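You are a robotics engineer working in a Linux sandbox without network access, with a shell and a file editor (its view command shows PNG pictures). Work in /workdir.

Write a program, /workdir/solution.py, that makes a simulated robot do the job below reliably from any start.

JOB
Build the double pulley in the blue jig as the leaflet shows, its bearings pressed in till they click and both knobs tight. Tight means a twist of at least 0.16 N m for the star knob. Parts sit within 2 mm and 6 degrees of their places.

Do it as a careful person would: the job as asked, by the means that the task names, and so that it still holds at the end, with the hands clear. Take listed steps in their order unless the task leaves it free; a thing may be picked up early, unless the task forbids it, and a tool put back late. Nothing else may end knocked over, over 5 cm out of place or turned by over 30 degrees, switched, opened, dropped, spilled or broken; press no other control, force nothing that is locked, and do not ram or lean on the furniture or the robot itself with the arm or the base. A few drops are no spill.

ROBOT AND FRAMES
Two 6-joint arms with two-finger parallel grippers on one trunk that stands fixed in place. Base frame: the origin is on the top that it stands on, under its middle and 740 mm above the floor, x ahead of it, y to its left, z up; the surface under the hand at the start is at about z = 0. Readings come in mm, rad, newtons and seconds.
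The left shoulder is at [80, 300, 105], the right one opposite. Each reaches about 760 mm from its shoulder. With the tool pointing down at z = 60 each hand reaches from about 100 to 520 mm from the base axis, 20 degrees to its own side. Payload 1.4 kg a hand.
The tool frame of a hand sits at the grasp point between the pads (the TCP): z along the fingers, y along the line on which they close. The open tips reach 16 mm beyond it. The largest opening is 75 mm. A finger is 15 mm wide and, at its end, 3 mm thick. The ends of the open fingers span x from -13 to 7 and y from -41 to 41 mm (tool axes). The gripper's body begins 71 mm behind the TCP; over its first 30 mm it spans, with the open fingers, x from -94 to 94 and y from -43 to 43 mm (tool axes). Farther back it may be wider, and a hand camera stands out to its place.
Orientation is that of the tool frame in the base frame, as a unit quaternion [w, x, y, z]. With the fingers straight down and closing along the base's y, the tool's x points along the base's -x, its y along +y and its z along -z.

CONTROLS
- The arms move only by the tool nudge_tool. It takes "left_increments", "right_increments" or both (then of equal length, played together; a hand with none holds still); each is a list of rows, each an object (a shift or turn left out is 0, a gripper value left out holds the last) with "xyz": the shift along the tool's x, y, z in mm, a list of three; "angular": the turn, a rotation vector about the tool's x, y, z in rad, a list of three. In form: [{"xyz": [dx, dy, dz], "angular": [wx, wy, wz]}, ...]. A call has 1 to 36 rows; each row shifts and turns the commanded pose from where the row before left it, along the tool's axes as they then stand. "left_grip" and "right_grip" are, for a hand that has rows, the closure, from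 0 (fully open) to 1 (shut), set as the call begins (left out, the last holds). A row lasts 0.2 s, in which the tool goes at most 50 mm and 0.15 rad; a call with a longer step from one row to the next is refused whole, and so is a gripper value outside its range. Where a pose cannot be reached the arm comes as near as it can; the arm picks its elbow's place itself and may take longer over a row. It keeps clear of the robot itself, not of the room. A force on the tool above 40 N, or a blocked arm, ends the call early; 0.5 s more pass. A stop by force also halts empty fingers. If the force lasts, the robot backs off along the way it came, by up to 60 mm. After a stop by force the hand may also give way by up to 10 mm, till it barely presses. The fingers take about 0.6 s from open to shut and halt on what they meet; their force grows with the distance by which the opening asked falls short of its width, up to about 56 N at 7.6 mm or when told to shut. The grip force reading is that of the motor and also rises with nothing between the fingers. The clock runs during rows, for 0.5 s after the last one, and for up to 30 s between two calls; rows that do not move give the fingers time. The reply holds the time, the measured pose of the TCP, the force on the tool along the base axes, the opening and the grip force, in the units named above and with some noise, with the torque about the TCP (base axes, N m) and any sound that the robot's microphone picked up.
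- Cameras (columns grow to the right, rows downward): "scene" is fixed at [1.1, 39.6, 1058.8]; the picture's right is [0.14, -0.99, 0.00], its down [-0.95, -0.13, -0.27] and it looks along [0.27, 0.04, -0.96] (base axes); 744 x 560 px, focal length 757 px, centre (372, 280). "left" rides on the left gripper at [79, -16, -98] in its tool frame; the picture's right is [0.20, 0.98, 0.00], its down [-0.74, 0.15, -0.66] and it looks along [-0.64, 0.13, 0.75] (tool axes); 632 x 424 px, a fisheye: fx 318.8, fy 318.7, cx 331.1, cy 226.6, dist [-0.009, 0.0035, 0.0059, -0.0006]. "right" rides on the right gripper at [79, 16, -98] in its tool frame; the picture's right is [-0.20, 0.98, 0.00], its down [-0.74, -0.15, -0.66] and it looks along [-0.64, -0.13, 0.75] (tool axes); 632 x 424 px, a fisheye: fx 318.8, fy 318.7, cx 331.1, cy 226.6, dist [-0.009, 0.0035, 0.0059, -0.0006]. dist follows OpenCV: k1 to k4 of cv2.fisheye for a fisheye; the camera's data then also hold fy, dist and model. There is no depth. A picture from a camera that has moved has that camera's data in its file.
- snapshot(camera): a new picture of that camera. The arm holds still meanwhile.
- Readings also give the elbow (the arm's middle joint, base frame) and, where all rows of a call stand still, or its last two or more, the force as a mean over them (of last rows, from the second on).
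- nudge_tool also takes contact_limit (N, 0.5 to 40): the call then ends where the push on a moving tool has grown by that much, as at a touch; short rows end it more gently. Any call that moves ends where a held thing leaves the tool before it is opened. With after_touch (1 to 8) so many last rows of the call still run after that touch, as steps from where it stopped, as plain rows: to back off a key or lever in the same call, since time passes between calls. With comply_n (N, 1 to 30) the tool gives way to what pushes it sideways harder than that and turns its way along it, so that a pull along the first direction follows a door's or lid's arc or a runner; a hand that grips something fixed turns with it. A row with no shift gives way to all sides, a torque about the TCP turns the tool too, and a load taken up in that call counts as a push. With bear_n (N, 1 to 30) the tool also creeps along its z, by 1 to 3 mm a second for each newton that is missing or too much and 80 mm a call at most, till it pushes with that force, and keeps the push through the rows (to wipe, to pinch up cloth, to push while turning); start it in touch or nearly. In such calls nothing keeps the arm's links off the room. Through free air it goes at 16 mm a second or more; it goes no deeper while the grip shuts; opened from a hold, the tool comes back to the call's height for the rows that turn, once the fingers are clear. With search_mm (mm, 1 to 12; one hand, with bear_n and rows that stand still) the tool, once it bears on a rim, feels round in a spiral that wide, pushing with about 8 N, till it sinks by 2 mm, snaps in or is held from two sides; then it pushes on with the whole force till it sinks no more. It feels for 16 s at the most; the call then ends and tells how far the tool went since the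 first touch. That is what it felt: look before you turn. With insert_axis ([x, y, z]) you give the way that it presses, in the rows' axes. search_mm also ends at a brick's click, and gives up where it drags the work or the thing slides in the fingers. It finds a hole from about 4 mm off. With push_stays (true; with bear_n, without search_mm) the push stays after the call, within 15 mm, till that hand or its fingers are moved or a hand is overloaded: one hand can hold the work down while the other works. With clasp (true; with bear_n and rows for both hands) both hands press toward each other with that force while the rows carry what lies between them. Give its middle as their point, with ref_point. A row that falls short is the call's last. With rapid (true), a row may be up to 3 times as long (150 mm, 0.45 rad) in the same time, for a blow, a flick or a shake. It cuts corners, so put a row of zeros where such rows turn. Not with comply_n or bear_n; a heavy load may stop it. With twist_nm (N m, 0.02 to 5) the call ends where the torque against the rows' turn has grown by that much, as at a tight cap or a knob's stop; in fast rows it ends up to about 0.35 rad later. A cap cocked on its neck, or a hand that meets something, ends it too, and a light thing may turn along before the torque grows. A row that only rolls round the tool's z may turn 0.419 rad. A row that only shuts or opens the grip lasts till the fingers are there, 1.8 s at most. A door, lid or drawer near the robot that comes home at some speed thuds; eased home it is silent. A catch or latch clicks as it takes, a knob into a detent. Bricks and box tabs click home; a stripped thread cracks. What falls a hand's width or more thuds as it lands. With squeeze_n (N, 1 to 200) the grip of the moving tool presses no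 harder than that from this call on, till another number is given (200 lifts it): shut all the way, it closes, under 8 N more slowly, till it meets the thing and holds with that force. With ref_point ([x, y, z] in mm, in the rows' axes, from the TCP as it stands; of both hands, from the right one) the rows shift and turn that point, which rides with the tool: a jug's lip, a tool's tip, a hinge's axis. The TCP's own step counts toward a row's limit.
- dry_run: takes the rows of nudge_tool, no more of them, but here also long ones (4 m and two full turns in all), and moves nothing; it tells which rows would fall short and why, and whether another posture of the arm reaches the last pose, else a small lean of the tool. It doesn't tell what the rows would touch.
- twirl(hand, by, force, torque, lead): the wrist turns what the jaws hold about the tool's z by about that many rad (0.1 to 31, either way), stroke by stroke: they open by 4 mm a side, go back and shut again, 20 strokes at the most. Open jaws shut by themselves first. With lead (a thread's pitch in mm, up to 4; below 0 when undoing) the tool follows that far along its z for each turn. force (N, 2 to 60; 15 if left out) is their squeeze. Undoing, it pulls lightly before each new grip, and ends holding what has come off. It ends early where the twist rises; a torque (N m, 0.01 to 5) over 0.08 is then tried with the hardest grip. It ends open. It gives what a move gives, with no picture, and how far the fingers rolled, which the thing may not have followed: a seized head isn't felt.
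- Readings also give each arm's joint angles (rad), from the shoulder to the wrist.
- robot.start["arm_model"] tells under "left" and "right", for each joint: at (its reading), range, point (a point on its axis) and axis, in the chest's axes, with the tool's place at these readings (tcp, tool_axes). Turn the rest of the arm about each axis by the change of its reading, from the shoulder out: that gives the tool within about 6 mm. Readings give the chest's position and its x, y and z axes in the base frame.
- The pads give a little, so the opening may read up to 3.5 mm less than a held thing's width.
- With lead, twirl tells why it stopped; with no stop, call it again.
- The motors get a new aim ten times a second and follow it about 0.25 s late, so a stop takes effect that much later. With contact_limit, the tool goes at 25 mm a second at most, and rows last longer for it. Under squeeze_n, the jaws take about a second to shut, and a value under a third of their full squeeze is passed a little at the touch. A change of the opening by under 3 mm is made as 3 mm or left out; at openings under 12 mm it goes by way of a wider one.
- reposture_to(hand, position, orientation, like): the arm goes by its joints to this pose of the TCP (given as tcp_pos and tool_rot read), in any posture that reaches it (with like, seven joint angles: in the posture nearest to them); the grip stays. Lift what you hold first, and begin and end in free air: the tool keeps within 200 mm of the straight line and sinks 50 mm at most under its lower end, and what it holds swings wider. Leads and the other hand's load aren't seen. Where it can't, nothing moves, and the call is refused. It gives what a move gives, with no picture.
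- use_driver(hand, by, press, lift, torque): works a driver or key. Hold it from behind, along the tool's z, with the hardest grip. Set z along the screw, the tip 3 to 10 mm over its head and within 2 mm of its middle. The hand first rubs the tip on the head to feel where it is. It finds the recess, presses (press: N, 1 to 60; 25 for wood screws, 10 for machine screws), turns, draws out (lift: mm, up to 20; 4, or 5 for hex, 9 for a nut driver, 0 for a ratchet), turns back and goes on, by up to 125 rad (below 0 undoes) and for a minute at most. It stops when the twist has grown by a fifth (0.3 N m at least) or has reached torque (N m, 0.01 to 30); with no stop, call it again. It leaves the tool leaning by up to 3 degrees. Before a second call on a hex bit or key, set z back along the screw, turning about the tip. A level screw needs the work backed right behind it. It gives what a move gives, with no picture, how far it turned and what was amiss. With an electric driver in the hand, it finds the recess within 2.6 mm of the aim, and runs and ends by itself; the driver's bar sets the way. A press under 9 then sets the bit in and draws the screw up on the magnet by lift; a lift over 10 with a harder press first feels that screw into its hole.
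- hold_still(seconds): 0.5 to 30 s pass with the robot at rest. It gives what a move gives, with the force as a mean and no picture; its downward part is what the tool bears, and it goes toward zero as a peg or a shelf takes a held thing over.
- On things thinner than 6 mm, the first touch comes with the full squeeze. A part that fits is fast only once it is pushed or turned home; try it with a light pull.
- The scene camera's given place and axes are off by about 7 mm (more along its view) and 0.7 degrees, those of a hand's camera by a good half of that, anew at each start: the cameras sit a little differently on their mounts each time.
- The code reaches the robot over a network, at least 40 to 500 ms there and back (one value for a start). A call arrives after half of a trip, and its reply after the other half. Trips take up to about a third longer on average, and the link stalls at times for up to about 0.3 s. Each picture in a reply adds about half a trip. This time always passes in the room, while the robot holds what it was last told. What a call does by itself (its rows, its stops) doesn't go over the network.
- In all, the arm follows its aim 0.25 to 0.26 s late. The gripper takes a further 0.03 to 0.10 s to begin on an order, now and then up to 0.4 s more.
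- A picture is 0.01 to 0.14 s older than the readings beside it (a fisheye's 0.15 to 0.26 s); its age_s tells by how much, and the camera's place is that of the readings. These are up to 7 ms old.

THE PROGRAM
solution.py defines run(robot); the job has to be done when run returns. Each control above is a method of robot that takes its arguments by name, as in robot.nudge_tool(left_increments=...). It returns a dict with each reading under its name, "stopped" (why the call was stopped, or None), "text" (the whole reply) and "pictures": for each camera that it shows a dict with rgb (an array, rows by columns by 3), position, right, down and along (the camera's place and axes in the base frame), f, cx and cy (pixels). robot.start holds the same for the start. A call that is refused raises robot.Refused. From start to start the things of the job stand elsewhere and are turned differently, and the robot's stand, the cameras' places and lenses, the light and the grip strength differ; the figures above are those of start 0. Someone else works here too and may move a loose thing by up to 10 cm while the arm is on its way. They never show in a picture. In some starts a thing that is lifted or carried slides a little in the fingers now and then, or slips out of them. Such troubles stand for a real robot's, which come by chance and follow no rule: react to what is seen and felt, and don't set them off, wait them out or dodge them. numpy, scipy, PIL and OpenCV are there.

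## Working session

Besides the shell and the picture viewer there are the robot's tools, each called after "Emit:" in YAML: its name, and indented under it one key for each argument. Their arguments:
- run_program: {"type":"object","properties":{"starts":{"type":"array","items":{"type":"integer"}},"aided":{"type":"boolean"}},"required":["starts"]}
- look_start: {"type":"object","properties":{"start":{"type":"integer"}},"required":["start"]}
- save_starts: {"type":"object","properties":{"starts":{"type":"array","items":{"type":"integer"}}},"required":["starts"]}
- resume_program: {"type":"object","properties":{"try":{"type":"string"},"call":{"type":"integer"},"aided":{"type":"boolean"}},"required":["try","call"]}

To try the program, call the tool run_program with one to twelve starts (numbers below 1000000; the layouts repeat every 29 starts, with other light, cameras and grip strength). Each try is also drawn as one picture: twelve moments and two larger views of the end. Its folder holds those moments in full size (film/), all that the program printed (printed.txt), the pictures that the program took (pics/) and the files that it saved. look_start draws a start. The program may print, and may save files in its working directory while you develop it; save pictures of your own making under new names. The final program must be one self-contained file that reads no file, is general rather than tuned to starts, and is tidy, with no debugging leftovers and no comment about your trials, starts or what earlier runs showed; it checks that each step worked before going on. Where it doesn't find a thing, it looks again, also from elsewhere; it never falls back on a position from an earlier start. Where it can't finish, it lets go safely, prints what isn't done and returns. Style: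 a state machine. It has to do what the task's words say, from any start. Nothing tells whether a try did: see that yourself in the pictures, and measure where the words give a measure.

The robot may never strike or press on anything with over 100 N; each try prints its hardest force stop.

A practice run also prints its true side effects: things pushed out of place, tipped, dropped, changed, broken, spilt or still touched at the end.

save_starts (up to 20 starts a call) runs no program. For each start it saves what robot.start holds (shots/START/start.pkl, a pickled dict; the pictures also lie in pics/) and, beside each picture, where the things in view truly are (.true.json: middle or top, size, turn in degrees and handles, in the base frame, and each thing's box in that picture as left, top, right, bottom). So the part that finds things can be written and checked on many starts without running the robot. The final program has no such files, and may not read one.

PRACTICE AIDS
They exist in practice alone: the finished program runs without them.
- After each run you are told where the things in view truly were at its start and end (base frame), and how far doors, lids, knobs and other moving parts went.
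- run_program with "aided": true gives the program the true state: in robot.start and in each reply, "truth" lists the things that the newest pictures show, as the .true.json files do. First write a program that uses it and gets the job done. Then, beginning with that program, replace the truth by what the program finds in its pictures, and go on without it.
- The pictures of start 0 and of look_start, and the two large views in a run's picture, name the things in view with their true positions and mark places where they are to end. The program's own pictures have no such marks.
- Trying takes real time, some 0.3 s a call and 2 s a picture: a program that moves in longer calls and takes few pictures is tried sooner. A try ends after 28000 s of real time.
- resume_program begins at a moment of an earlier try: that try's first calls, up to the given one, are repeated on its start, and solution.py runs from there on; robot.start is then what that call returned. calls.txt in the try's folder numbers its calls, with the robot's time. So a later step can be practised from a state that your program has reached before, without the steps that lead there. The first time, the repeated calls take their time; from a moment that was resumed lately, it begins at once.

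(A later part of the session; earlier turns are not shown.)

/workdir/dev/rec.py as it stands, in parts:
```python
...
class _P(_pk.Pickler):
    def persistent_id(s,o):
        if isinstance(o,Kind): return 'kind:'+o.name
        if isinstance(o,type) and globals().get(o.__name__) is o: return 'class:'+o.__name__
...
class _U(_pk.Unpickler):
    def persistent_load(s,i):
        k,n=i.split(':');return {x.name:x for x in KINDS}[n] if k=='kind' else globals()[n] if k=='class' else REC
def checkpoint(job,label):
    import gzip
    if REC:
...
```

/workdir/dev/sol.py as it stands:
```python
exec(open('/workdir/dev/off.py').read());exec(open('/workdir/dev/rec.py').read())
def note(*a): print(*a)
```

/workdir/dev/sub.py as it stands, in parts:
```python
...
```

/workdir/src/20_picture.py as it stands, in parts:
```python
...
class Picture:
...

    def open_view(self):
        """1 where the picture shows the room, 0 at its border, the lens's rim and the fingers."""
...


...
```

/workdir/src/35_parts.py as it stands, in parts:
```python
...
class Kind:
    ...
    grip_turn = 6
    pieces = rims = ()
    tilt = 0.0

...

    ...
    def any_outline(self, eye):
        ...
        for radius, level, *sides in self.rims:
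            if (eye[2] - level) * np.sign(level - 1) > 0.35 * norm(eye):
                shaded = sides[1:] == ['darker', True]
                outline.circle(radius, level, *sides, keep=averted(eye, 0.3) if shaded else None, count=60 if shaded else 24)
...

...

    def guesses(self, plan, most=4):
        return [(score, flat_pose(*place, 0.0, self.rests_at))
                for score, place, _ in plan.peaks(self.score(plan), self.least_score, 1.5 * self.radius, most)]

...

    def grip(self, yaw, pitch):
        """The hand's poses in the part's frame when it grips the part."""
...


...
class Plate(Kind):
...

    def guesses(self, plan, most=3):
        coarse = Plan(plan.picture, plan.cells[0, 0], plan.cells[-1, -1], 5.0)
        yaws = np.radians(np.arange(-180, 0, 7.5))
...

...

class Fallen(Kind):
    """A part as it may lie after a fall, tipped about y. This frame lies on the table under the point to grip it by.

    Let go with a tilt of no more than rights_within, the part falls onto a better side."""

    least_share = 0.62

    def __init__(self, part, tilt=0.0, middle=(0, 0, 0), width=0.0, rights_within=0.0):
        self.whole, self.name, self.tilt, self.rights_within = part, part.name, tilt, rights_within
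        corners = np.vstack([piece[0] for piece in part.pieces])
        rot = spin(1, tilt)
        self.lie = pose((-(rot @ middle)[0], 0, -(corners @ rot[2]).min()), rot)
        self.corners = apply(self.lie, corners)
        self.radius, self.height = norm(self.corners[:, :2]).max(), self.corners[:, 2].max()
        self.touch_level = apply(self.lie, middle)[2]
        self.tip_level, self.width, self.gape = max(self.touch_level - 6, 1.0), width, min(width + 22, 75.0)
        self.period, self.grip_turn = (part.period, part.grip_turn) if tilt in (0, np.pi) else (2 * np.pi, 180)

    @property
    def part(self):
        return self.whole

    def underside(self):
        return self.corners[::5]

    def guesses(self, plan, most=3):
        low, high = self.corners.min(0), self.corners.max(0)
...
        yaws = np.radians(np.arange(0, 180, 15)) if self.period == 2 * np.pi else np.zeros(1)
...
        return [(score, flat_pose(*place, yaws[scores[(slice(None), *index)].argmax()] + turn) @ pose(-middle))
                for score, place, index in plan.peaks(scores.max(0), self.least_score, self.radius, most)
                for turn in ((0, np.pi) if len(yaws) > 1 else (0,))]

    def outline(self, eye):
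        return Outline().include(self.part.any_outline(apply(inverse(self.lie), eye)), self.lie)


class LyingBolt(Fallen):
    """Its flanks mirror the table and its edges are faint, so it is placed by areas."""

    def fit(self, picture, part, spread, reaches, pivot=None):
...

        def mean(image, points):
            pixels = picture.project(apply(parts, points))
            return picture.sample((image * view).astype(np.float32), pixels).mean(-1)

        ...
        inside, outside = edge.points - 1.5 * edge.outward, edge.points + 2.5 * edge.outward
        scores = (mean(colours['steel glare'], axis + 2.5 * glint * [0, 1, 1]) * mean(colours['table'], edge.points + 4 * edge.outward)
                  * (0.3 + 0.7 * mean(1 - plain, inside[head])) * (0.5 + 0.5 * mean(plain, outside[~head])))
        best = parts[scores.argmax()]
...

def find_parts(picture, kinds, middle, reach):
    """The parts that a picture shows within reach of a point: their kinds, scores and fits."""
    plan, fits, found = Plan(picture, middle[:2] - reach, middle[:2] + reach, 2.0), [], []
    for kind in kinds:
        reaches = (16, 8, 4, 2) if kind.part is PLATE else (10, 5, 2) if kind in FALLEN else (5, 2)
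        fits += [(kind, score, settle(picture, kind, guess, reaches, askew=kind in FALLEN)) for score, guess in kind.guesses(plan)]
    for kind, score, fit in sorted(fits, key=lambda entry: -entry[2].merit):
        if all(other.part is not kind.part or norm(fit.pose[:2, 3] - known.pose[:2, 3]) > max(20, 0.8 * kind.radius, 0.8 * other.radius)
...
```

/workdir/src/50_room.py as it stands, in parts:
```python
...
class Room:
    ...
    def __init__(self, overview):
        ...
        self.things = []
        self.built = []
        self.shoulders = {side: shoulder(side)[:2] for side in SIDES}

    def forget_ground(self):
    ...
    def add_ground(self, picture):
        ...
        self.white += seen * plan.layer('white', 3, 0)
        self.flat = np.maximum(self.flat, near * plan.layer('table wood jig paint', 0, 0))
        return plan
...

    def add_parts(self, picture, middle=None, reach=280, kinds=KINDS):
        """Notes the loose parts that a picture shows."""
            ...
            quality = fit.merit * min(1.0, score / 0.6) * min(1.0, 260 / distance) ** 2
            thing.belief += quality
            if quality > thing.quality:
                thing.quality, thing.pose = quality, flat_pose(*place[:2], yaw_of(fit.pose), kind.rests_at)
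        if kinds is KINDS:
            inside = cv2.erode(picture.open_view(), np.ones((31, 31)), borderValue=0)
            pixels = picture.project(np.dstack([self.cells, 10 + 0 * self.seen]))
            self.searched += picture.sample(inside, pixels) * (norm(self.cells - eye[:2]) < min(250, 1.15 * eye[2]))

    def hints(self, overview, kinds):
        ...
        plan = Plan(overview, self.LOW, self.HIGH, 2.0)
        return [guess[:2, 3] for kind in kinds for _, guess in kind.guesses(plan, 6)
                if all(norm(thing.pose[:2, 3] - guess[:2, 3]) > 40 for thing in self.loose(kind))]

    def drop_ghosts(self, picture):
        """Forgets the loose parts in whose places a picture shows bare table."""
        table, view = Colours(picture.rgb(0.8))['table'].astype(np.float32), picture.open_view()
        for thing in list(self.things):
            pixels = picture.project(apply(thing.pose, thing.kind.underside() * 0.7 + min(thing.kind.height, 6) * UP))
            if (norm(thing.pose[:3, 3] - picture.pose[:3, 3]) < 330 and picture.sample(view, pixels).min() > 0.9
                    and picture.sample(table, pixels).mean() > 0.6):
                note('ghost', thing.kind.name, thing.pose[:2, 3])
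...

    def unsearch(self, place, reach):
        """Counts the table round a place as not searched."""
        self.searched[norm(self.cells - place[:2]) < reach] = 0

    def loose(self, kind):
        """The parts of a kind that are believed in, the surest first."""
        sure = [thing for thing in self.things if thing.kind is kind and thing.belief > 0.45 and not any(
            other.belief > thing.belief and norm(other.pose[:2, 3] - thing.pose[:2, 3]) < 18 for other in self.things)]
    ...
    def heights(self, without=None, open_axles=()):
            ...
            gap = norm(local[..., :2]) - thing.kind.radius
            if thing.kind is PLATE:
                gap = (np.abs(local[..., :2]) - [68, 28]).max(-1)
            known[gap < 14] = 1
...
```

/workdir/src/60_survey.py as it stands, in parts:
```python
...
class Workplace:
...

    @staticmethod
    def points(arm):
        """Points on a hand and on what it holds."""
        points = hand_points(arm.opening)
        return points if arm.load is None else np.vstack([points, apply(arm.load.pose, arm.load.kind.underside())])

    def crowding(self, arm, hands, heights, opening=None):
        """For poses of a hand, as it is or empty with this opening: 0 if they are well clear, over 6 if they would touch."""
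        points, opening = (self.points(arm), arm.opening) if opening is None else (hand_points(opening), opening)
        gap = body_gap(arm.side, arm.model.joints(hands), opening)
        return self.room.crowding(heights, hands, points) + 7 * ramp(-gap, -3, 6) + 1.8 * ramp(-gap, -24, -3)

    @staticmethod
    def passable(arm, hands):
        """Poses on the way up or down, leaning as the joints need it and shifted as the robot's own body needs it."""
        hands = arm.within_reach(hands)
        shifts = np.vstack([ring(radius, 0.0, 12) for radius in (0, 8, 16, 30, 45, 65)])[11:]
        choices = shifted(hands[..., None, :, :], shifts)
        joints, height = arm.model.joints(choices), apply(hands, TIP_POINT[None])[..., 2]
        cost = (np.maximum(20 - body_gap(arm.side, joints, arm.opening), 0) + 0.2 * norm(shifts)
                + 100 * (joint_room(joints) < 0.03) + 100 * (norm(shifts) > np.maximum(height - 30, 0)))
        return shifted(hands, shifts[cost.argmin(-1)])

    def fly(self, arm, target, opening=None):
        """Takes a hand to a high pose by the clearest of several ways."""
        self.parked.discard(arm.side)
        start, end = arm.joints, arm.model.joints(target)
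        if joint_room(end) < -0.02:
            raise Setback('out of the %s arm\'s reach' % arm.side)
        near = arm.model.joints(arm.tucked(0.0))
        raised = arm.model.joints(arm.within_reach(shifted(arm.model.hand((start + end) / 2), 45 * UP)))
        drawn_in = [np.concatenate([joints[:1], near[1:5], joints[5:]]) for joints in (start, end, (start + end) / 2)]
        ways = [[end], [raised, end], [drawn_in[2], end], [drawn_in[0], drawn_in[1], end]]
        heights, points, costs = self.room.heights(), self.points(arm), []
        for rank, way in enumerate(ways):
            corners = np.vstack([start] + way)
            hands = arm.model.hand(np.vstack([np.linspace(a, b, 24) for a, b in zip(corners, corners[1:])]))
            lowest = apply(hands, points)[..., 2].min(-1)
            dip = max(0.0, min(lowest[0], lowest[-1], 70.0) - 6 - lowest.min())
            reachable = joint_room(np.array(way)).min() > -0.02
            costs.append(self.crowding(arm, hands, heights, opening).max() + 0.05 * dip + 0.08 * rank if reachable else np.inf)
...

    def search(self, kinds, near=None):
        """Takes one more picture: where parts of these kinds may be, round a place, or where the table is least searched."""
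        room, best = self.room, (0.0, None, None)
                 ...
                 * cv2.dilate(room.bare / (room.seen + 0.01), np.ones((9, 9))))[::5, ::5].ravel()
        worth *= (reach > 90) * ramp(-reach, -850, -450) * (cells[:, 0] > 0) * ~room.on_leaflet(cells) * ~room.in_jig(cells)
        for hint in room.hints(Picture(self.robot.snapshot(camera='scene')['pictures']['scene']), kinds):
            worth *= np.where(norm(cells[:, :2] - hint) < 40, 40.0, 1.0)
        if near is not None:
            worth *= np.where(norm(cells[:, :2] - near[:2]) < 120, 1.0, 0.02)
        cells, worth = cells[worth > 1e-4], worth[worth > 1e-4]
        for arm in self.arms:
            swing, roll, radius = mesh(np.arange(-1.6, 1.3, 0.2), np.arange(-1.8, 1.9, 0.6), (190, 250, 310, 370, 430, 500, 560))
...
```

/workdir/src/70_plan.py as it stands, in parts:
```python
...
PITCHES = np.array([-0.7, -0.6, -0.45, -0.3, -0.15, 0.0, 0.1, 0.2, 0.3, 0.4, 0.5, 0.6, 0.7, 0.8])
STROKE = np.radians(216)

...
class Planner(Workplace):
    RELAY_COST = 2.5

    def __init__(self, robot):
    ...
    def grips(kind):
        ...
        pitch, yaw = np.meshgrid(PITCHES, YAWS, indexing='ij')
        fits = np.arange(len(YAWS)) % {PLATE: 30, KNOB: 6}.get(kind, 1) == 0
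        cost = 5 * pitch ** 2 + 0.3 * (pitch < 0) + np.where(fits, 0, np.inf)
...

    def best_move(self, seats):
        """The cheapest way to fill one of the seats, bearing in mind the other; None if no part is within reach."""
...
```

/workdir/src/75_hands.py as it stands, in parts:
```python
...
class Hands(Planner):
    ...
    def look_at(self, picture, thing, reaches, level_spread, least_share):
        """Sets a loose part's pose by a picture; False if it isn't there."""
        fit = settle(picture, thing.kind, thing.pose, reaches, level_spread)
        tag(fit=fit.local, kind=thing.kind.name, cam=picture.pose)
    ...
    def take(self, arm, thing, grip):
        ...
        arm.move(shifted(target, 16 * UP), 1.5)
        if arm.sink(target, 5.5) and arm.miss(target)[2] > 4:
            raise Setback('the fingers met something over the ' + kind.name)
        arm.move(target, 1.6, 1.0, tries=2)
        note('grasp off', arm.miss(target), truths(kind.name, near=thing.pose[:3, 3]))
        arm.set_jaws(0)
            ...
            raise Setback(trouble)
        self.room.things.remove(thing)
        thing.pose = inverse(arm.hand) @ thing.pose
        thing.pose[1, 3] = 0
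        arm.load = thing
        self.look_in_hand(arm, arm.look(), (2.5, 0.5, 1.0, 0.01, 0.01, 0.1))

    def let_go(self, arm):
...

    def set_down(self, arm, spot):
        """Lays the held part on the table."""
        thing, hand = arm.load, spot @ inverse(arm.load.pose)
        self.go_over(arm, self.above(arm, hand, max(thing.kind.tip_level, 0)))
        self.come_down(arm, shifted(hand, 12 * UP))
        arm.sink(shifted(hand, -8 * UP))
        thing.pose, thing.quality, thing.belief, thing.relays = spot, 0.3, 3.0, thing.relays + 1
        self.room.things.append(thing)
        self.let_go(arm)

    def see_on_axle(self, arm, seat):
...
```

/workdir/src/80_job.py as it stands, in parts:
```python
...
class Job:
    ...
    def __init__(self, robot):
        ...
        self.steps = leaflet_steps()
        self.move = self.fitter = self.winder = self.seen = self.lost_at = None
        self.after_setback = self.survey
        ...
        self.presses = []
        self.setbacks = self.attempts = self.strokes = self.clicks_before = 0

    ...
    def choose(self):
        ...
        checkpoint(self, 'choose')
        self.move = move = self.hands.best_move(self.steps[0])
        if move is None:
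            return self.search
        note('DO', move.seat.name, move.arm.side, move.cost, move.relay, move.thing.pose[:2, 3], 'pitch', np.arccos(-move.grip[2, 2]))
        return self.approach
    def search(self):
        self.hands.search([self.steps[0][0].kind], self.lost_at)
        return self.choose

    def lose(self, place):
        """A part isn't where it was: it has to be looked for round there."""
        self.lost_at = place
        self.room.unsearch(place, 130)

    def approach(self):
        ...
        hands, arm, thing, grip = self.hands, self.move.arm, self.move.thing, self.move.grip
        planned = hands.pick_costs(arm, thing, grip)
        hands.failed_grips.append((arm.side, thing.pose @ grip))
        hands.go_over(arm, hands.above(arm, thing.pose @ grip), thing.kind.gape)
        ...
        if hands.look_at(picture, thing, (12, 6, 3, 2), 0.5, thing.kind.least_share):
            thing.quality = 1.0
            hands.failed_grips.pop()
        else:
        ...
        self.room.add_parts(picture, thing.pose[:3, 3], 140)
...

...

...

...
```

View /workdir/tmp/a.png

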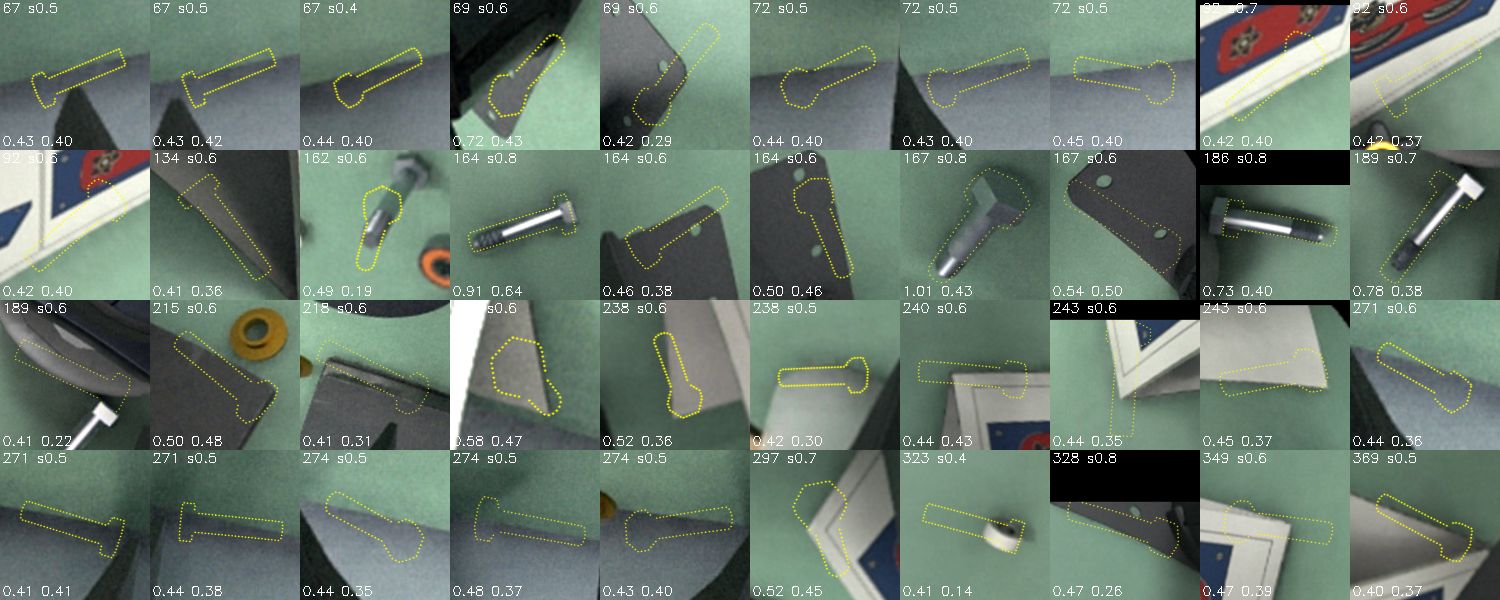

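```bash
cd /workdir && cat > tmp/e1.py <<'E'
exec(open('dev/sub.py').read())
sub('35_parts.py',("""        scores = (mean(colours['steel glare'], axis + 2.5 * glint * [0, 1, 1]) * mean(colours['table'], edge.points + 4 * edge.outward)
                  * (0.3 + 0.7 * mean(1 - plain, inside[head])) * (0.5 + 0.5 * mean(plain, outside[~head])))""",
"""        scores = (mean(colours['steel glare'], axis + 2.5 * glint * [0, 1, 1]) * (0.3 + 0.7 * mean(1 - plain, inside[head]))
                  * ramp(mean(colours['table'], edge.points + 4 * edge.outward), 0.5, 0.9) * (0.5 + 0.5 * mean(plain, outside)))"""),
(".astype(np.float32), pixels).mean(-1)",".astype(np.float32), pixels).sum(-1) / max(len(points), 1)"),
("def guesses(self, plan, most=3):\n        low","def guesses(self, plan, most=4):\n        low"),
("        scores = plan.slabs(self.part.material, 0.6 * self.height, half, 14, yaws)\n","        scores = plan.slabs(self.part.material, 0.6 * self.height, half, 14, yaws)\n        scores *= 0.4 + 0.6 * plan.ring('table wood jig', 0, 0.8 * self.radius, self.radius + 16, 0.6) ** 2\n"))
E
python3 tmp/e1.py; sed -i 's/if f.share<.4: continue/if f.share<.45: continue/' tmp/t7.py; python3 tmp/t7.py; cp tmp/a.png tmp/b.png; python3 tmp/t6.py bearing spacer washer plate; python3 -c "
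import cv2,numpy as np
cv2.imwrite('tmp/a.png',np.vstack([cv2.imread('tmp/b.png'),cv2.imread('tmp/a.png')]))"
```

```text
73 16 0.8236253130925845
41 79 0.5705741905584568
```

View /workdir/tmp/a.png

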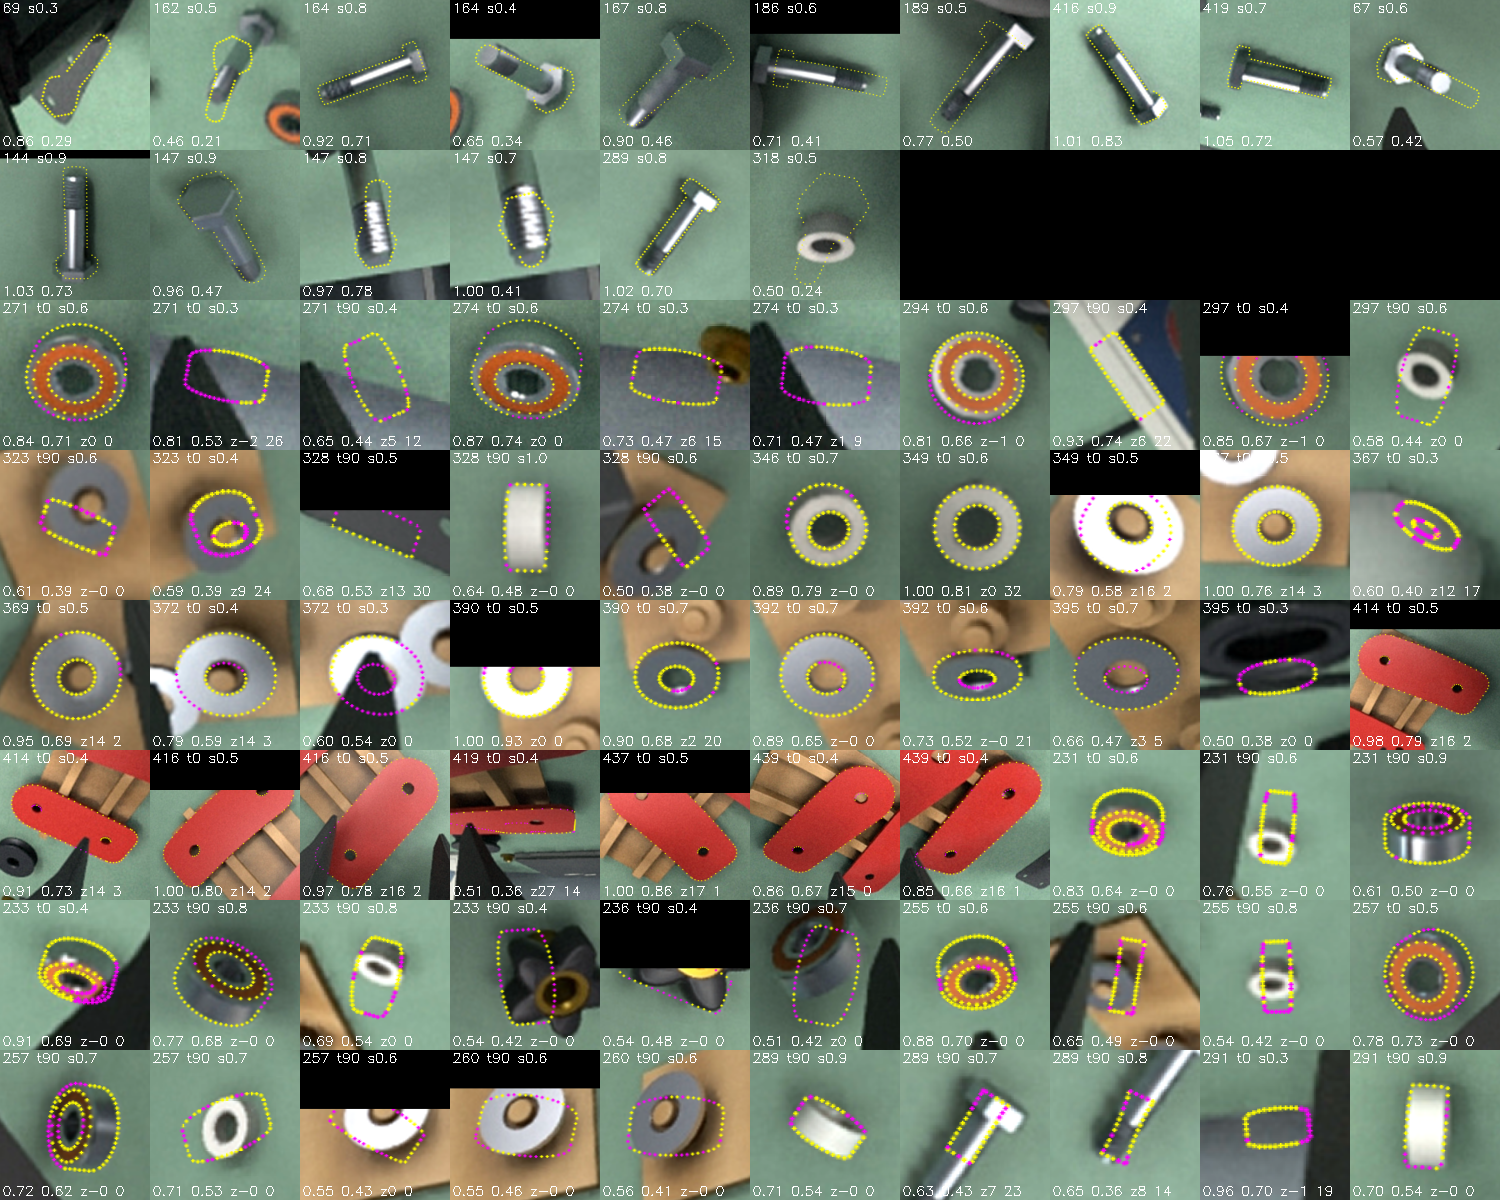

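```bash
cd /workdir && cat > tmp/e1.py <<'E'
exec(open('dev/sub.py').read())
s=open('src/35_parts.py').read();a=s.index('class Fallen(Kind)')
s=s[:a]+'''class Fallen(Kind):
    """A part as it may lie after a fall, tipped about y. This frame lies on the table, under the point to grip it by.

    Let go with a tilt of no more than rights_within, the part falls onto a better side."""

    least_share = 0.6

    def __init__(self, part, tilt=0.0, middle=(0, 0, 0), width=0.0, rights_within=0.0):
        self.whole, self.name, self.tilt, self.rights_within = part, part.name, tilt, rights_within
        rot, corners = spin(1, tilt), np.vstack([piece[0] for piece in part.pieces])
        self.lie = pose((-(rot @ middle)[0], 0, -(corners @ rot[2]).min()), rot)
        self.corners = apply(self.lie, corners)
        self.radius, self.height = norm(self.corners[:, :2]).max(), self.corners[:, 2].max()
        self.period, self.grip_turn = (part.period, part.grip_turn) if tilt in (0, np.pi) else (2 * np.pi, 180)
        if tilt:
            self.touch_level = apply(self.lie, middle)[2]
            self.tip_level, self.width, self.gape = max(self.touch_level - 6, 1.0), width, min(width + 22, 75.0)
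        else:
            self.touch_level, self.tip_level, self.width, self.gape = part.touch_level, part.tip_level, part.width, part.gape
            self.off_centre = part.off_centre

    @property
    def part(self):
        return self.whole

    def underside(self):
        return self.corners[::len(self.corners) // 24 + 1]

    def guesses(self, plan, most=4):
        low, high = self.corners.min(0), self.corners.max(0)
        middle, half = (low + high) * [0.5, 0, 0], (high - low)[:2] * [0.43, 0.2 if self.part is BOLT else 0.4]
        yaws = np.radians(np.arange(0, 180, 15)) if self.grip_turn == 180 else np.zeros(1)
        scores = plan.slabs(self.part.material, 0.6 * self.height, half, 14, yaws)
        scores *= 0.4 + 0.6 * plan.ring(GROUND, 0, 0.8 * self.radius, self.radius + 16, 0.6) ** 2
        return [(score, flat_pose(*place, yaws[scores[(slice(None), *index)].argmax()] + turn) @ pose(-middle))
                for score, place, index in plan.peaks(scores.max(0), self.least_score, self.radius, most)
                for turn in ((0, np.pi) if len(yaws) > 1 else (0,))]

    def outline(self, eye):
        return Outline().include(self.part.any_outline(apply(inverse(self.lie), eye)), self.lie)

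    def edge(self, picture, part):
        """The outer edge, as a picture has it for a pose of this frame."""
        eye = apply(inverse(part @ self.lie), picture.pose[:3, 3])
        return Outline().include(silhouette(self.part.pieces, eye), self.lie)

    def settle(self, picture, guess, reaches, level_spread=0.5):
        """The part may also lie askew on something low; it has to be of its own colours, and to stand out from the ground."""
        flat = self.fit(picture, super().settle(picture, guess, reaches, level_spread).pose, (3, 3, level_spread, 0, 0, 0.3), (4, 2))
        askew = flat
        for steps in (reaches, (3, 2)):
            askew = self.fit(picture, askew.pose, (14, 14, 14, 0.25, 0.25, 0.3), steps)
        edge = self.edge(picture, askew.pose)
        around, within = (apply(askew.pose, edge.points + step * edge.outward) for step in (3, -2))
        askew.merit -= 0.15 * picture.share('table', around) - 0.03
        fit = askew if askew.merit > flat.merit and -3 < askew.pose[2, 3] < 55 and askew.pose[2, 2] > 0.8 else flat
        plain = ramp(picture.share(GROUND, around), 0.4, 0.75) * ramp(picture.share(self.part.material, within), 0.1, 0.3)
        fit.share, fit.merit = plain * fit.share, plain * fit.merit
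        return fit


class LyingBolt(Fallen):
    def settle(self, picture, guess, reaches, level_spread=0.5):
        """Its flanks mirror the table and its edges are faint, so it is placed by areas."""
        colours, view, edge = Colours(picture.rgb(0.7)), picture.open_view(), self.edge(picture, guess)
        x, y, yaw = mesh(np.arange(-9, 9.1, 1.5), np.arange(-9, 9.1, 1.5), np.arange(-0.25, 0.26, 0.05))
        poses = guess @ pose(np.stack([x, y, 0 * x], -1), spin(2, yaw))

        def mean(image, points):
            return picture.sample((image * view).astype(np.float32), picture.project(apply(poses, points))).sum(-1) / max(len(points), 1)

        table = picture.sample(colours.value, picture.project(apply(guess, edge.points + 9 * edge.outward)))
        plain = colours['table'] * ramp(colours.value / (np.percentile(table, 60) + 1e-3), 0.72, 0.92)
        ridge = apply(self.lie, np.linspace(2, 49, 24)[:, None] * UP) + 3.5 * UP
        head = (edge.points - 1.5 * edge.outward)[apply(inverse(self.lie), edge.points)[:, 2] < 6.3]
        scores = (mean(colours[BOLT.material], ridge) * ramp(mean(colours['table'], edge.points + 4 * edge.outward), 0.5, 0.9)
                  * (0.3 + 0.7 * mean(1 - plain, head)) * (0.5 + 0.5 * mean(plain, edge.points + 2.5 * edge.outward)))
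        best = poses[scores.argmax()]
        return SimpleNamespace(pose=best, local=inverse(picture.pose) @ best, share=1.2 * scores.max(), merit=0.6 * scores.max())


GROUND = 'table wood jig paint'
BOLT, PLATE, BUSH, WHEEL, BEARING, SPACER, WASHER, KNOB = KINDS = (
    Bolt(), Plate(), Bush(), Wheel(), Bearing(), Spacer(), Washer(), Knob())
POSTURES = {
    BOLT: (BOLT, LyingBolt(BOLT, 1.65, (0, 0, 38), 10, 0.06)),
    PLATE: (Fallen(PLATE),),
    BUSH: (Fallen(BUSH), Fallen(BUSH, np.pi, (0, 0, 1), 26, 1.15)),
    WHEEL: (Fallen(WHEEL), Fallen(WHEEL, np.pi, (0, 0, 6), 58, 1.15), Fallen(WHEEL, np.pi / 2, (0, 0, 8), 58, 0.6)),
    BEARING: (Fallen(BEARING), Fallen(BEARING, np.pi / 2, (0, 0, 5), 29, 0.6)),
    SPACER: (Fallen(SPACER), Fallen(SPACER, np.pi / 2, (0, 0, 4), 20, 0.6)),
    WASHER: (Fallen(WASHER),),
    KNOB: (Fallen(KNOB), Fallen(KNOB, np.pi, (0, 0, 12), 35, 1.6), Fallen(KNOB, 1.06, (-4.5, 0, 14), 35, 0.2),
           Fallen(KNOB, np.pi / 2, (-4.5, 0, 14), 35, 0.2), Fallen(KNOB, -np.pi / 2, (-4.5, 0, 14), 35, 0.2))}


def find_parts(picture, kinds, middle, reach):
    """The parts that a picture shows within reach of a point: their kinds, scores and fits."""
    plan, fits, found = Plan(picture, middle[:2] - reach, middle[:2] + reach, 2.0), [], []
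    for kind in kinds:
        reaches = (16, 8, 4, 2) if kind.part is PLATE else (5, 2) if kind in KINDS else (10, 5, 2)
        fits += [(kind, score, kind.settle(picture, guess, reaches)) for score, guess in kind.guesses(plan)]
    for kind, score, fit in sorted(fits, key=lambda entry: -entry[2].merit):
        if fit.share >= kind.least_share and not any(
                other.part is kind.part and norm(fit.pose[:2, 3] - known.pose[:2, 3]) < np.clip(kind.radius + other.radius, 20, 45)
                for other, _, known in found):
            found.append((kind, score, fit))
    return found
'''
open('src/35_parts.py','w').write(s)
sub('35_parts.py',('''    def grip(self, yaw, pitch):''','''    def settle(self, picture, guess, reaches, level_spread=0.5):
        """The best fit of a part that lies about at a guessed pose, whichever way it is turned."""
        turns = np.arange(-1, 2) * self.period / 3 if self.period is not None and self.period < np.pi else [0.0]
        fits = [self.fit(picture, guess @ flat_pose(0, 0, turn), (5, 5, level_spread, 0, 0, 0.5), reaches) for turn in turns]
        return max(fits, key=lambda fit: fit.merit)

    def grip(self, yaw, pitch):'''),
("> 0.35 * norm(eye):\n                shaded","> 0.45 * norm(eye):\n                shaded"),
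("    pieces = rims = ()\n","    material, pieces, rims = '', (), ()\n"))
sub('20_picture.py',('''    def open_view(self):''','''    def share(self, material, points):
        """How many of those points that are in view show a material, from 0 to 1."""
        pixels = self.project(points)
        shown = self.sample(self.open_view(), pixels)
        return Colours(self.sample(self.rgb(0.8), pixels))[material] @ shown / max(shown.sum(), 0.4 * len(shown))

    def open_view(self):'''))
sub('50_room.py',("        self.built = []\n","        self.built = []\n        self.fallen = set()\n"),
("plan.layer('table wood jig paint', 0, 0)","plan.layer(GROUND, 0, 0)"),
('''    def add_parts(self, picture, middle=None, reach=280, kinds=KINDS):''','''    def postures(self, kinds):
        """How parts of these kinds may lie."""
        return [posture for kind in kinds for posture in (POSTURES[kind] if kind in self.fallen else (kind,))]

    def is_look_alike(self, kind, where, eye):
        """Whether what seems to be a fallen part is something that has been there before."""
        middle = apply(where, kind.corners.mean(0))
        sight = (middle - eye) / norm(middle - eye)
        loose = [thing for part in KINDS for thing in self.loose(part) if part is not kind.part or thing.kind is BOLT]
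        for thing in self.built + loose:
            axis = apply(thing.pose, np.linspace(0, thing.kind.height, 6)[:, None] * UP)
            if norm(np.cross(axis - eye, sight)).min() < 11 and (thing.kind is not PLATE or kind.part is PLATE):
                return True
        return kind.tilt != 0 and self.flat[norm(self.cells - middle[:2]) < 8].mean() < 0.6

    def add_parts(self, picture, middle=None, reach=280):'''),
('''find_parts(picture, kinds, middle, reach):
            place, distance = fit.pose[:3, 3], norm(fit.local[:3, 3])
            if fit.share < kind.least_share or distance > 400 or self.on_leaflet(place) or self.in_jig(place):
                continue
            thing = next((thing for thing in self.things if thing.kind is kind
                          and norm(thing.pose[:2, 3] - place[:2]) < 14), None)
''','''find_parts(picture, self.postures(KINDS), middle, reach):
            place, distance = fit.pose[:3, 3], norm(fit.local[:3, 3])
            if distance > 400 or self.on_leaflet(place) or (self.in_jig(place) if kind in KINDS else self.is_look_alike(kind, fit.pose, eye)):
                continue
            thing = next((thing for thing in self.things if thing.kind.part is kind.part
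                          and norm(thing.pose[:2, 3] - place[:2]) < (30 if kind.tilt and thing.kind.tilt else 14)), None)
'''),
('''            thing.belief += quality
            if quality > thing.quality:
                thing.quality, thing.pose = quality, flat_pose(*place[:2], yaw_of(fit.pose), kind.rests_at)
        if kinds is KINDS:
            inside = cv2.erode(picture.open_view(), np.ones((31, 31)), borderValue=0)
            pixels = picture.project(np.dstack([self.cells, 10 + 0 * self.seen]))
            self.searched += picture.sample(inside, pixels) * (norm(self.cells - eye[:2]) < min(250, 1.15 * eye[2]))
''','''            thing.belief += quality if kind in KINDS else 2 * quality
            if kind not in KINDS: note('fallen', kind.name, kind.tilt, place, fit.pose[2, 2], fit.share, fit.merit, quality, truths(kind.name, near=place))
            if quality > thing.quality:
                thing.kind, thing.quality = kind, quality
                thing.pose = flat_pose(*place[:2], yaw_of(fit.pose), kind.rests_at) if kind in KINDS else fit.pose
        inside = cv2.erode(picture.open_view(), np.ones((31, 31)), borderValue=0)
        pixels = picture.project(np.dstack([self.cells, 10 + 0 * self.seen]))
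        self.searched += picture.sample(inside, pixels) * (norm(self.cells - eye[:2]) < min(250, 1.15 * eye[2]))

    def lift(self, thing):
        """A loose part has been taken up."""
        self.things.remove(thing)
        self.flat[norm(self.cells - thing.pose[:2, 3]) < thing.kind.radius + 6] = 1

    def lay(self, thing, spot):
        """A part has been laid on the bare table."""
        if thing.kind.rests_at:
            self.fallen.add(thing.kind)
            thing.kind = POSTURES[thing.kind][0]
        thing.pose, thing.quality, thing.belief, thing.relays = spot, 0.3, 3.0, thing.relays + 1
        self.things.append(thing)
'''),
("for kind in kinds for _, guess in kind.guesses(plan, 6)\n                if all(norm(thing.pose[:2, 3] - guess[:2, 3]) > 40 for thing in self.loose(kind))]",
 "for kind in self.postures(kinds) for _, guess in kind.guesses(plan, 6)\n                if all(norm(thing.pose[:2, 3] - guess[:2, 3]) > 25 for thing in self.things if thing.belief > 0.45)]"),
('''        table, view = Colours(picture.rgb(0.8))['table'].astype(np.float32), picture.open_view()
        for thing in list(self.things):
            pixels = picture.project(apply(thing.pose, thing.kind.underside() * 0.7 + min(thing.kind.height, 6) * UP))
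            if (norm(thing.pose[:3, 3] - picture.pose[:3, 3]) < 330 and picture.sample(view, pixels).min() > 0.9
                    and picture.sample(table, pixels).mean() > 0.6):''','''        table, view = Colours(picture.rgb(0.8))['table'].astype(np.float32), picture.open_view()
        for thing in [thing for thing in self.things if not thing.kind.tilt]:
            pixels = picture.project(apply(thing.pose, thing.kind.part.underside() * 0.7 + min(thing.kind.height, 6) * UP))
            if (norm(thing.pose[:3, 3] - picture.pose[:3, 3]) < 330 and picture.sample(view, pixels).min() > 0.9
                    and picture.sample(table, pixels).mean() > 0.6):'''),
('''    def unsearch(self, place, reach):
        """Counts the table round a place as not searched."""
        self.searched[norm(self.cells - place[:2]) < reach] = 0
''','''    def unsearch(self, place):
        """Counts the table as less searched, the more so the nearer to a place."""
        self.searched = np.minimum(self.searched, 3 * ramp(norm(self.cells - place[:2]), 50, 300) - 2)
'''),
("if thing.kind is kind and thing.belief > 0.45 and not any(","if thing.kind.part is kind and thing.belief > 0.45 and not any("),
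("            if thing.kind is PLATE:\n","            if thing.kind.part is PLATE:\n"))
sub('60_survey.py',('''    def search(self, kinds, near=None):
        """Takes one more picture: where parts of these kinds may be, round a place, or where the table is least searched."""''','''    def search(self, kinds):
        """Takes one more picture: where parts of these kinds may be, or where the table is least searched."""'''),
(" * ~room.on_leaflet(cells) * ~room.in_jig(cells)"," * ~room.on_leaflet(cells)"),
('''        for hint in room.hints(Picture(self.robot.snapshot(camera='scene')['pictures']['scene']), kinds):
            worth *= np.where(norm(cells[:, :2] - hint) < 40, 40.0, 1.0)
        if near is not None:
            worth *= np.where(norm(cells[:, :2] - near[:2]) < 120, 1.0, 0.02)
        cells, worth = cells[worth > 1e-4], worth[worth > 1e-4]
''','''        hints = room.hints(Picture(self.robot.snapshot(camera='scene')['pictures']['scene']), kinds)
        worth *= 1 + 20 * np.any([norm(cells[:, :2] - hint) < 40 for hint in hints], 0)
        cells, worth = cells[worth > 1e-4 * worth.max()], worth[worth > 1e-4 * worth.max()]
'''))
s=open('src/70_plan.py').read();a=s.index('    def best_move')
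s=s[:a]+'''    @staticmethod
    def tipping(kind, held):
        """For a tipped part at these poses in the hand, by the hand's pitch: how low the hand can go, and the cost of letting go."""
        hands, points = pose(rot=tool_rot(0.0, TIPPINGS)), hand_points(kind.width + 12)
        parts = hands @ held[..., None, :, :]
        touch = -apply(parts, kind.underside())[..., 2].min(-1)
        height = np.maximum(touch, (np.where(points[:, 2] < -60, 10, 1) - apply(hands, points)[..., 2]).max(-1))
        tilt = np.arccos(np.clip((parts @ kind.lie)[..., 2, 2], -1, 1))
        return height, 20 * np.maximum(tilt - kind.rights_within, 0) + tilt + (height - touch) / 25

    def onward_costs(self, arm, kind, seat):
        """For all grips on a part, the cost of what follows: putting it on, or tipping it upright."""
        if kind.tilt:
            cost = self.tipping(kind, inverse(self.grips(kind)[0]))[1].min(-1)
            return np.where(cost < self.WORTH_TIPPING, cost, np.inf)
        return self.seat_costs(arm, seat, self.grips(kind)[0])

    def best_move(self, seats):
        """The cheapest way to fill one of the seats, bearing in mind the other; None if no part is within reach."""
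        things, best = self.room.loose(seats[0].kind)[:3], {}
        onward = {(arm, kind, seat): self.onward_costs(arm, kind, seat)
                  for arm in self.arms for kind in {thing.kind for thing in things} for seat in seats}
        for thing in things:
            grips, own = self.grips(thing.kind)
            detour = (12 if thing.kind.tilt else 2.5) + 4 * thing.relays
            for arm in self.arms:
                picking = own + self.pick_costs(arm, thing, grips)
                for seat in seats:
                    for relay, cost in ((False, picking + onward[arm, thing.kind, seat]), (True, picking + detour)):
                        if cost.min() < best.get((thing, seat), Move(np.inf, *[None] * 5)).cost:
                            best[thing, seat] = Move(cost.min(), arm, thing, grips.reshape(-1, 4, 4)[cost.argmin()], seat, relay)

        def in_all(move):
            rest = [other.cost for other in best.values() if other.thing is not move.thing and other.seat is not move.seat]
            return 1.01 * move.cost + min(rest, default=0.0) - (move.thing.kind not in KINDS)

        return min(best.values(), key=in_all, default=None)

    def spots(self, kind, heights, near):
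        """Poses on the bare table, by place and turn, and what each place costs."""
        clear = self.room.bare_cells() & ~heights.any(0)
        space = cv2.distanceTransform(clear.astype(np.uint8), cv2.DIST_L2, 5)[::5, ::5].ravel() * Room.CELL - kind.radius
        cells = self.room.cells[::5, ::5].reshape(-1, 2)
        cost = np.where(space > 0, norm(cells - near[:2]) / 400 + 1.5 * ramp(-space, -45, 0), np.inf)
        chosen = np.argsort(cost)[:160]
        return pose(np.column_stack([cells[chosen], 0 * chosen]))[:, None] @ turned(YAWS[::4]), cost[chosen, None]

    def free_spot(self, arm, seat):
        """The pose on the table for the held part from which it will best get on."""
        kind, heights, onward = arm.load.kind, self.room.heights(), np.inf
        spots, cost = self.spots(kind, heights, (self.room.jig @ seat.pose(0))[:3, 3])
        grips, own = self.grips(kind)
        for other in self.arms:
            costs = own + self.onward_costs(other, kind, seat)
            for column in (0, len(YAWS) // 2):
                row = costs[:, column].argmin()
                onward = np.minimum(onward, costs[row, column] + self.strain(other, spots @ grips[row, column], 25, heights, kind.gape))
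        if kind.grip_turn < 180:
            onward = np.sort(onward, 1)[:, 4:5]
        cost = cost + np.minimum(onward, 12) + self.strain(arm, spots @ inverse(arm.load.pose), 25, heights, kind.gape)
        if not np.isfinite(cost.min()):
            raise Setback('no free place for the ' + kind.name)
        note('spot', cost.min(), spots.reshape(-1, 4, 4)[cost.argmin(), :2, 3])
        return spots.reshape(-1, 4, 4)[cost.argmin()]

    def tipping_pose(self, arm):
        """The pose of the hand at which the tipped part that it holds is best let go."""
        kind, heights = arm.load.kind, self.room.heights()
        height, own = self.tipping(kind, arm.load.pose)
        chosen = np.argsort(own)[:2]
        spots, cost = self.spots(kind, heights, (self.room.jig[:3, 3] + shoulder(arm.side)) / 2)
        hands = spots[:, :, None] @ pose(height[chosen, None] * UP, tool_rot(0.0, TIPPINGS[chosen]))
        cost = cost[..., None] + own[chosen] + self.strain(arm, hands, 30, heights, kind.gape)
        if not np.isfinite(cost.min()):
            raise Setback('no free place for the ' + kind.name)
        note('tip', cost.min(), TIPPINGS[chosen], own[chosen], hands.reshape(-1, 4, 4)[cost.argmin(), :3, 3])
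        return hands.reshape(-1, 4, 4)[cost.argmin()]
'''
open('src/70_plan.py','w').write(s)
sub('70_plan.py',("    RELAY_COST = 2.5\n","    WORTH_TIPPING = 5.0\n"),("STROKE = ","TIPPINGS = np.arange(-1.3, 1.31, 0.04)\nSTROKE = "),
("fits = np.arange(len(YAWS)) % {PLATE: 30, KNOB: 6}.get(kind, 1) == 0","fits = np.round(np.degrees(yaw)) % kind.grip_turn == 0"))
sub('75_hands.py',("fit = settle(picture, thing.kind, thing.pose, reaches, level_spread)","fit = thing.kind.settle(picture, thing.pose, reaches, level_spread)"),
('''        if arm.sink(target, 5.5) and arm.miss(target)[2] > 4:
            raise Setback('the fingers met something over the ' + kind.name)
        arm.move(target, 1.6, 1.0, tries=2)
''','''        feel = 4.0 if kind not in KINDS and kind.tip_level <= 1 else 0.0
        if not arm.sink(shifted(target, -feel * UP), 3.2 if feel else 5.5):
            arm.move(target, 1.6, 1.0, tries=2)
        elif arm.miss(target)[2] < 4 + feel:
            arm.ease()
        else:
            raise Setback('the fingers met something over the ' + kind.name)
'''),
('''        self.room.things.remove(thing)
        thing.pose = inverse(arm.hand) @ thing.pose
        thing.pose[1, 3] = 0
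        arm.load = thing
        self.look_in_hand(arm, arm.look(), (2.5, 0.5, 1.0, 0.01, 0.01, 0.1))
''','''        self.room.lift(thing)
        arm.load, thing.pose = thing, pose((inverse(arm.hand) @ thing.pose)[:3, 3] * [1, 0, 1], (inverse(arm.hand) @ thing.pose)[:3, :3])
        if kind.tilt:
            thing.pose[:3, :3] = grip[:3, :3].T
        else:
            thing.kind = kind.part
            self.look_in_hand(arm, arm.look(), (2.5, 0.5, 1.0, 0.01, 0.01, 0.1) if kind in KINDS else (2.5, 0.5, 2.5, 0.05, 0.1, 0.1))
'''),
('''    def set_down(self, arm, spot):
        """Lays the held part on the table."""
        thing, hand = arm.load, spot @ inverse(arm.load.pose)
        self.go_over(arm, self.above(arm, hand, max(thing.kind.tip_level, 0)))
        self.come_down(arm, shifted(hand, 12 * UP))
        arm.sink(shifted(hand, -8 * UP))
        thing.pose, thing.quality, thing.belief, thing.relays = spot, 0.3, 3.0, thing.relays + 1
        self.room.things.append(thing)
        self.let_go(arm)
''','''    def bring_down(self, arm, hand):
        """Carries the held part to a pose of the hand in which it meets the table."""
        lowest = apply(hand, self.points(arm))[:, 2].min()
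        self.go_over(arm, self.above(arm, hand, max(apply(hand, TIP_POINT)[2] - lowest, 0)))
        self.come_down(arm, shifted(hand, 12 * UP))
        arm.sink(shifted(hand, -6 * UP))

    def set_down(self, arm, seat):
        """Lays the held part on the table, where it can be taken in a better grip."""
        spot = self.free_spot(arm, seat)
        self.bring_down(arm, spot @ inverse(arm.load.pose))
        self.room.lay(arm.load, spot)
        self.let_go(arm)
'''))
sub('80_job.py',("self.seen = self.lost_at = None","self.seen = None"),
("self.setbacks = self.attempts = self.strokes = self.clicks_before = 0","self.setbacks = self.attempts = self.looks = self.strokes = self.clicks_before = 0"),
('''        self.move = move = self.hands.best_move(self.steps[0])
        if move is None:
            return self.search
''','''        seats = self.steps[0]
        if len(self.room.loose(seats[0].kind)) < len(seats) and self.looks < 3:
            return self.search
        self.move = move = self.hands.best_move(seats)
        if move is None:
            return self.search
'''),
("move.relay, move.thing.pose[:2, 3], 'pitch'","move.relay, move.thing.pose[:2, 3], move.thing.kind.tilt, 'pitch'"),
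('''        self.hands.search([self.steps[0][0].kind], self.lost_at)
        return self.choose

    def lose(self, place):
        """A part isn't where it was: it has to be looked for round there."""
        self.lost_at = place
        self.room.unsearch(place, 130)
''','''        """Looks for a part that is missing; one that stays so may have fallen over."""
        kind = self.steps[0][0].kind
        self.looks += 1
        if self.looks > 4:
            self.room.fallen.add(kind)
        self.hands.search([kind])
        return self.choose

    def lose(self, place):
        """A part isn't where it was: it has to be looked for round there."""
        self.looks = 0
        self.room.unsearch(place)
'''),
('''        planned = hands.pick_costs(arm, thing, grip)
''','''        kind, planned = thing.kind, hands.pick_costs(arm, thing, grip)
'''),
("            thing.quality = 1.0\n","            thing.quality = 1.0 if kind in KINDS else thing.quality\n"),
("if thing not in self.room.things or hands.pick","if thing not in self.room.things or thing.kind is not kind or hands.pick"),
('''        return self.relay if self.move.relay else self.start_thread if thing.kind is KNOB else self.put_on
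''','''        if self.move.relay:
            return self.relay
        return self.tip_upright if thing.kind.tilt else self.start_thread if thing.kind is KNOB else self.put_on
'''),
('''        """Lays the held part where it can be taken in a better grip."""
        self.hands.set_down(self.move.arm, self.hands.free_spot(self.move.arm, self.move.seat))
        return self.choose
''','''        self.hands.set_down(self.move.arm, self.move.seat)
        return self.choose

    def tip_upright(self):
        """Turns the hand with a part that had fallen over, and lets it go so that it lands on a better side."""
        arm = self.move.arm
        self.hands.bring_down(arm, self.hands.tipping_pose(arm))
        self.lose(apply(arm.hand, TIP_POINT))
        self.hands.let_go(arm)
        return self.choose
'''),
("self.lost_at, self.attempts, self.strokes = None, 0, 0","self.attempts = self.looks = self.strokes = 0"),
("                self.lose(place)\n","                self.lose(place)\n                self.room.fallen.add(arm.load.kind.part)\n"),
("and arm.load.kind is not KNOB:","and arm.load.kind.part is not KNOB:"),
("self.hands.set_down(arm, self.hands.free_spot(arm, self.move.seat))","self.hands.set_down(arm, self.move.seat)"))
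s=open('dev/rec.py').read()
s=s.replace("if isinstance(o,Kind): return 'kind:'+o.name","if isinstance(o,Kind): return 'kind:'+o.name if o in KINDS else 'posture:%s,%d'%(o.name,POSTURES[o.part].index(o))")
s=s.replace("k,n=i.split(':');return","k,n=i.split(':')\n        if k=='posture': return POSTURES[{x.name:x for x in KINDS}[n[:-2]]][int(n[-1])]\n        return")
open('dev/rec.py','w').write(s)
E
python3 tmp/e1.py && sed -i 's/\[k for k in FALLEN if k.part is kind\]/POSTURES[kind]/' tmp/t6.py && python3 tmp/t6.py && cat > tmp/t8.py <<'E'
exec(open('/workdir/dev/sol.py').read())
for K in POSTURES.values():
    for k in K:
        if k.tilt:
            G,own=Planner.grips(k);H,C=Planner.tipping(k,inverse(G));c=C.min(-1)
            print(k.name,round(k.tilt,2),round(k.touch_level,1),round(k.height,1),[(float(PITCHES[(own+c)[:,j].argmin()]),float(TIPPINGS[C[(own+c)[:,j].argmin(),j].argmin()].round(2)),float(c[(own+c)[:,j].argmin(),j].round(1))) for j in (0,30)])
E
python3 tmp/t8.py
```

```text
Traceback (most recent call last):
  File "/workdir/tmp/t6.py", line 14, in <module>
    o=cv2.resize(drawfit(p,f,2,14),(150,150),interpolation=cv2.INTER_AREA)
                 ~~~~~~~^^^^^^^^^^
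  File "<string>", line 19, in drawfit
AttributeError: 'types.SimpleNamespace' object has no attribute 'outline'
python3.13: can't open file '/workdir/tmp/t8.py': [Errno 2] No such file or directory
```

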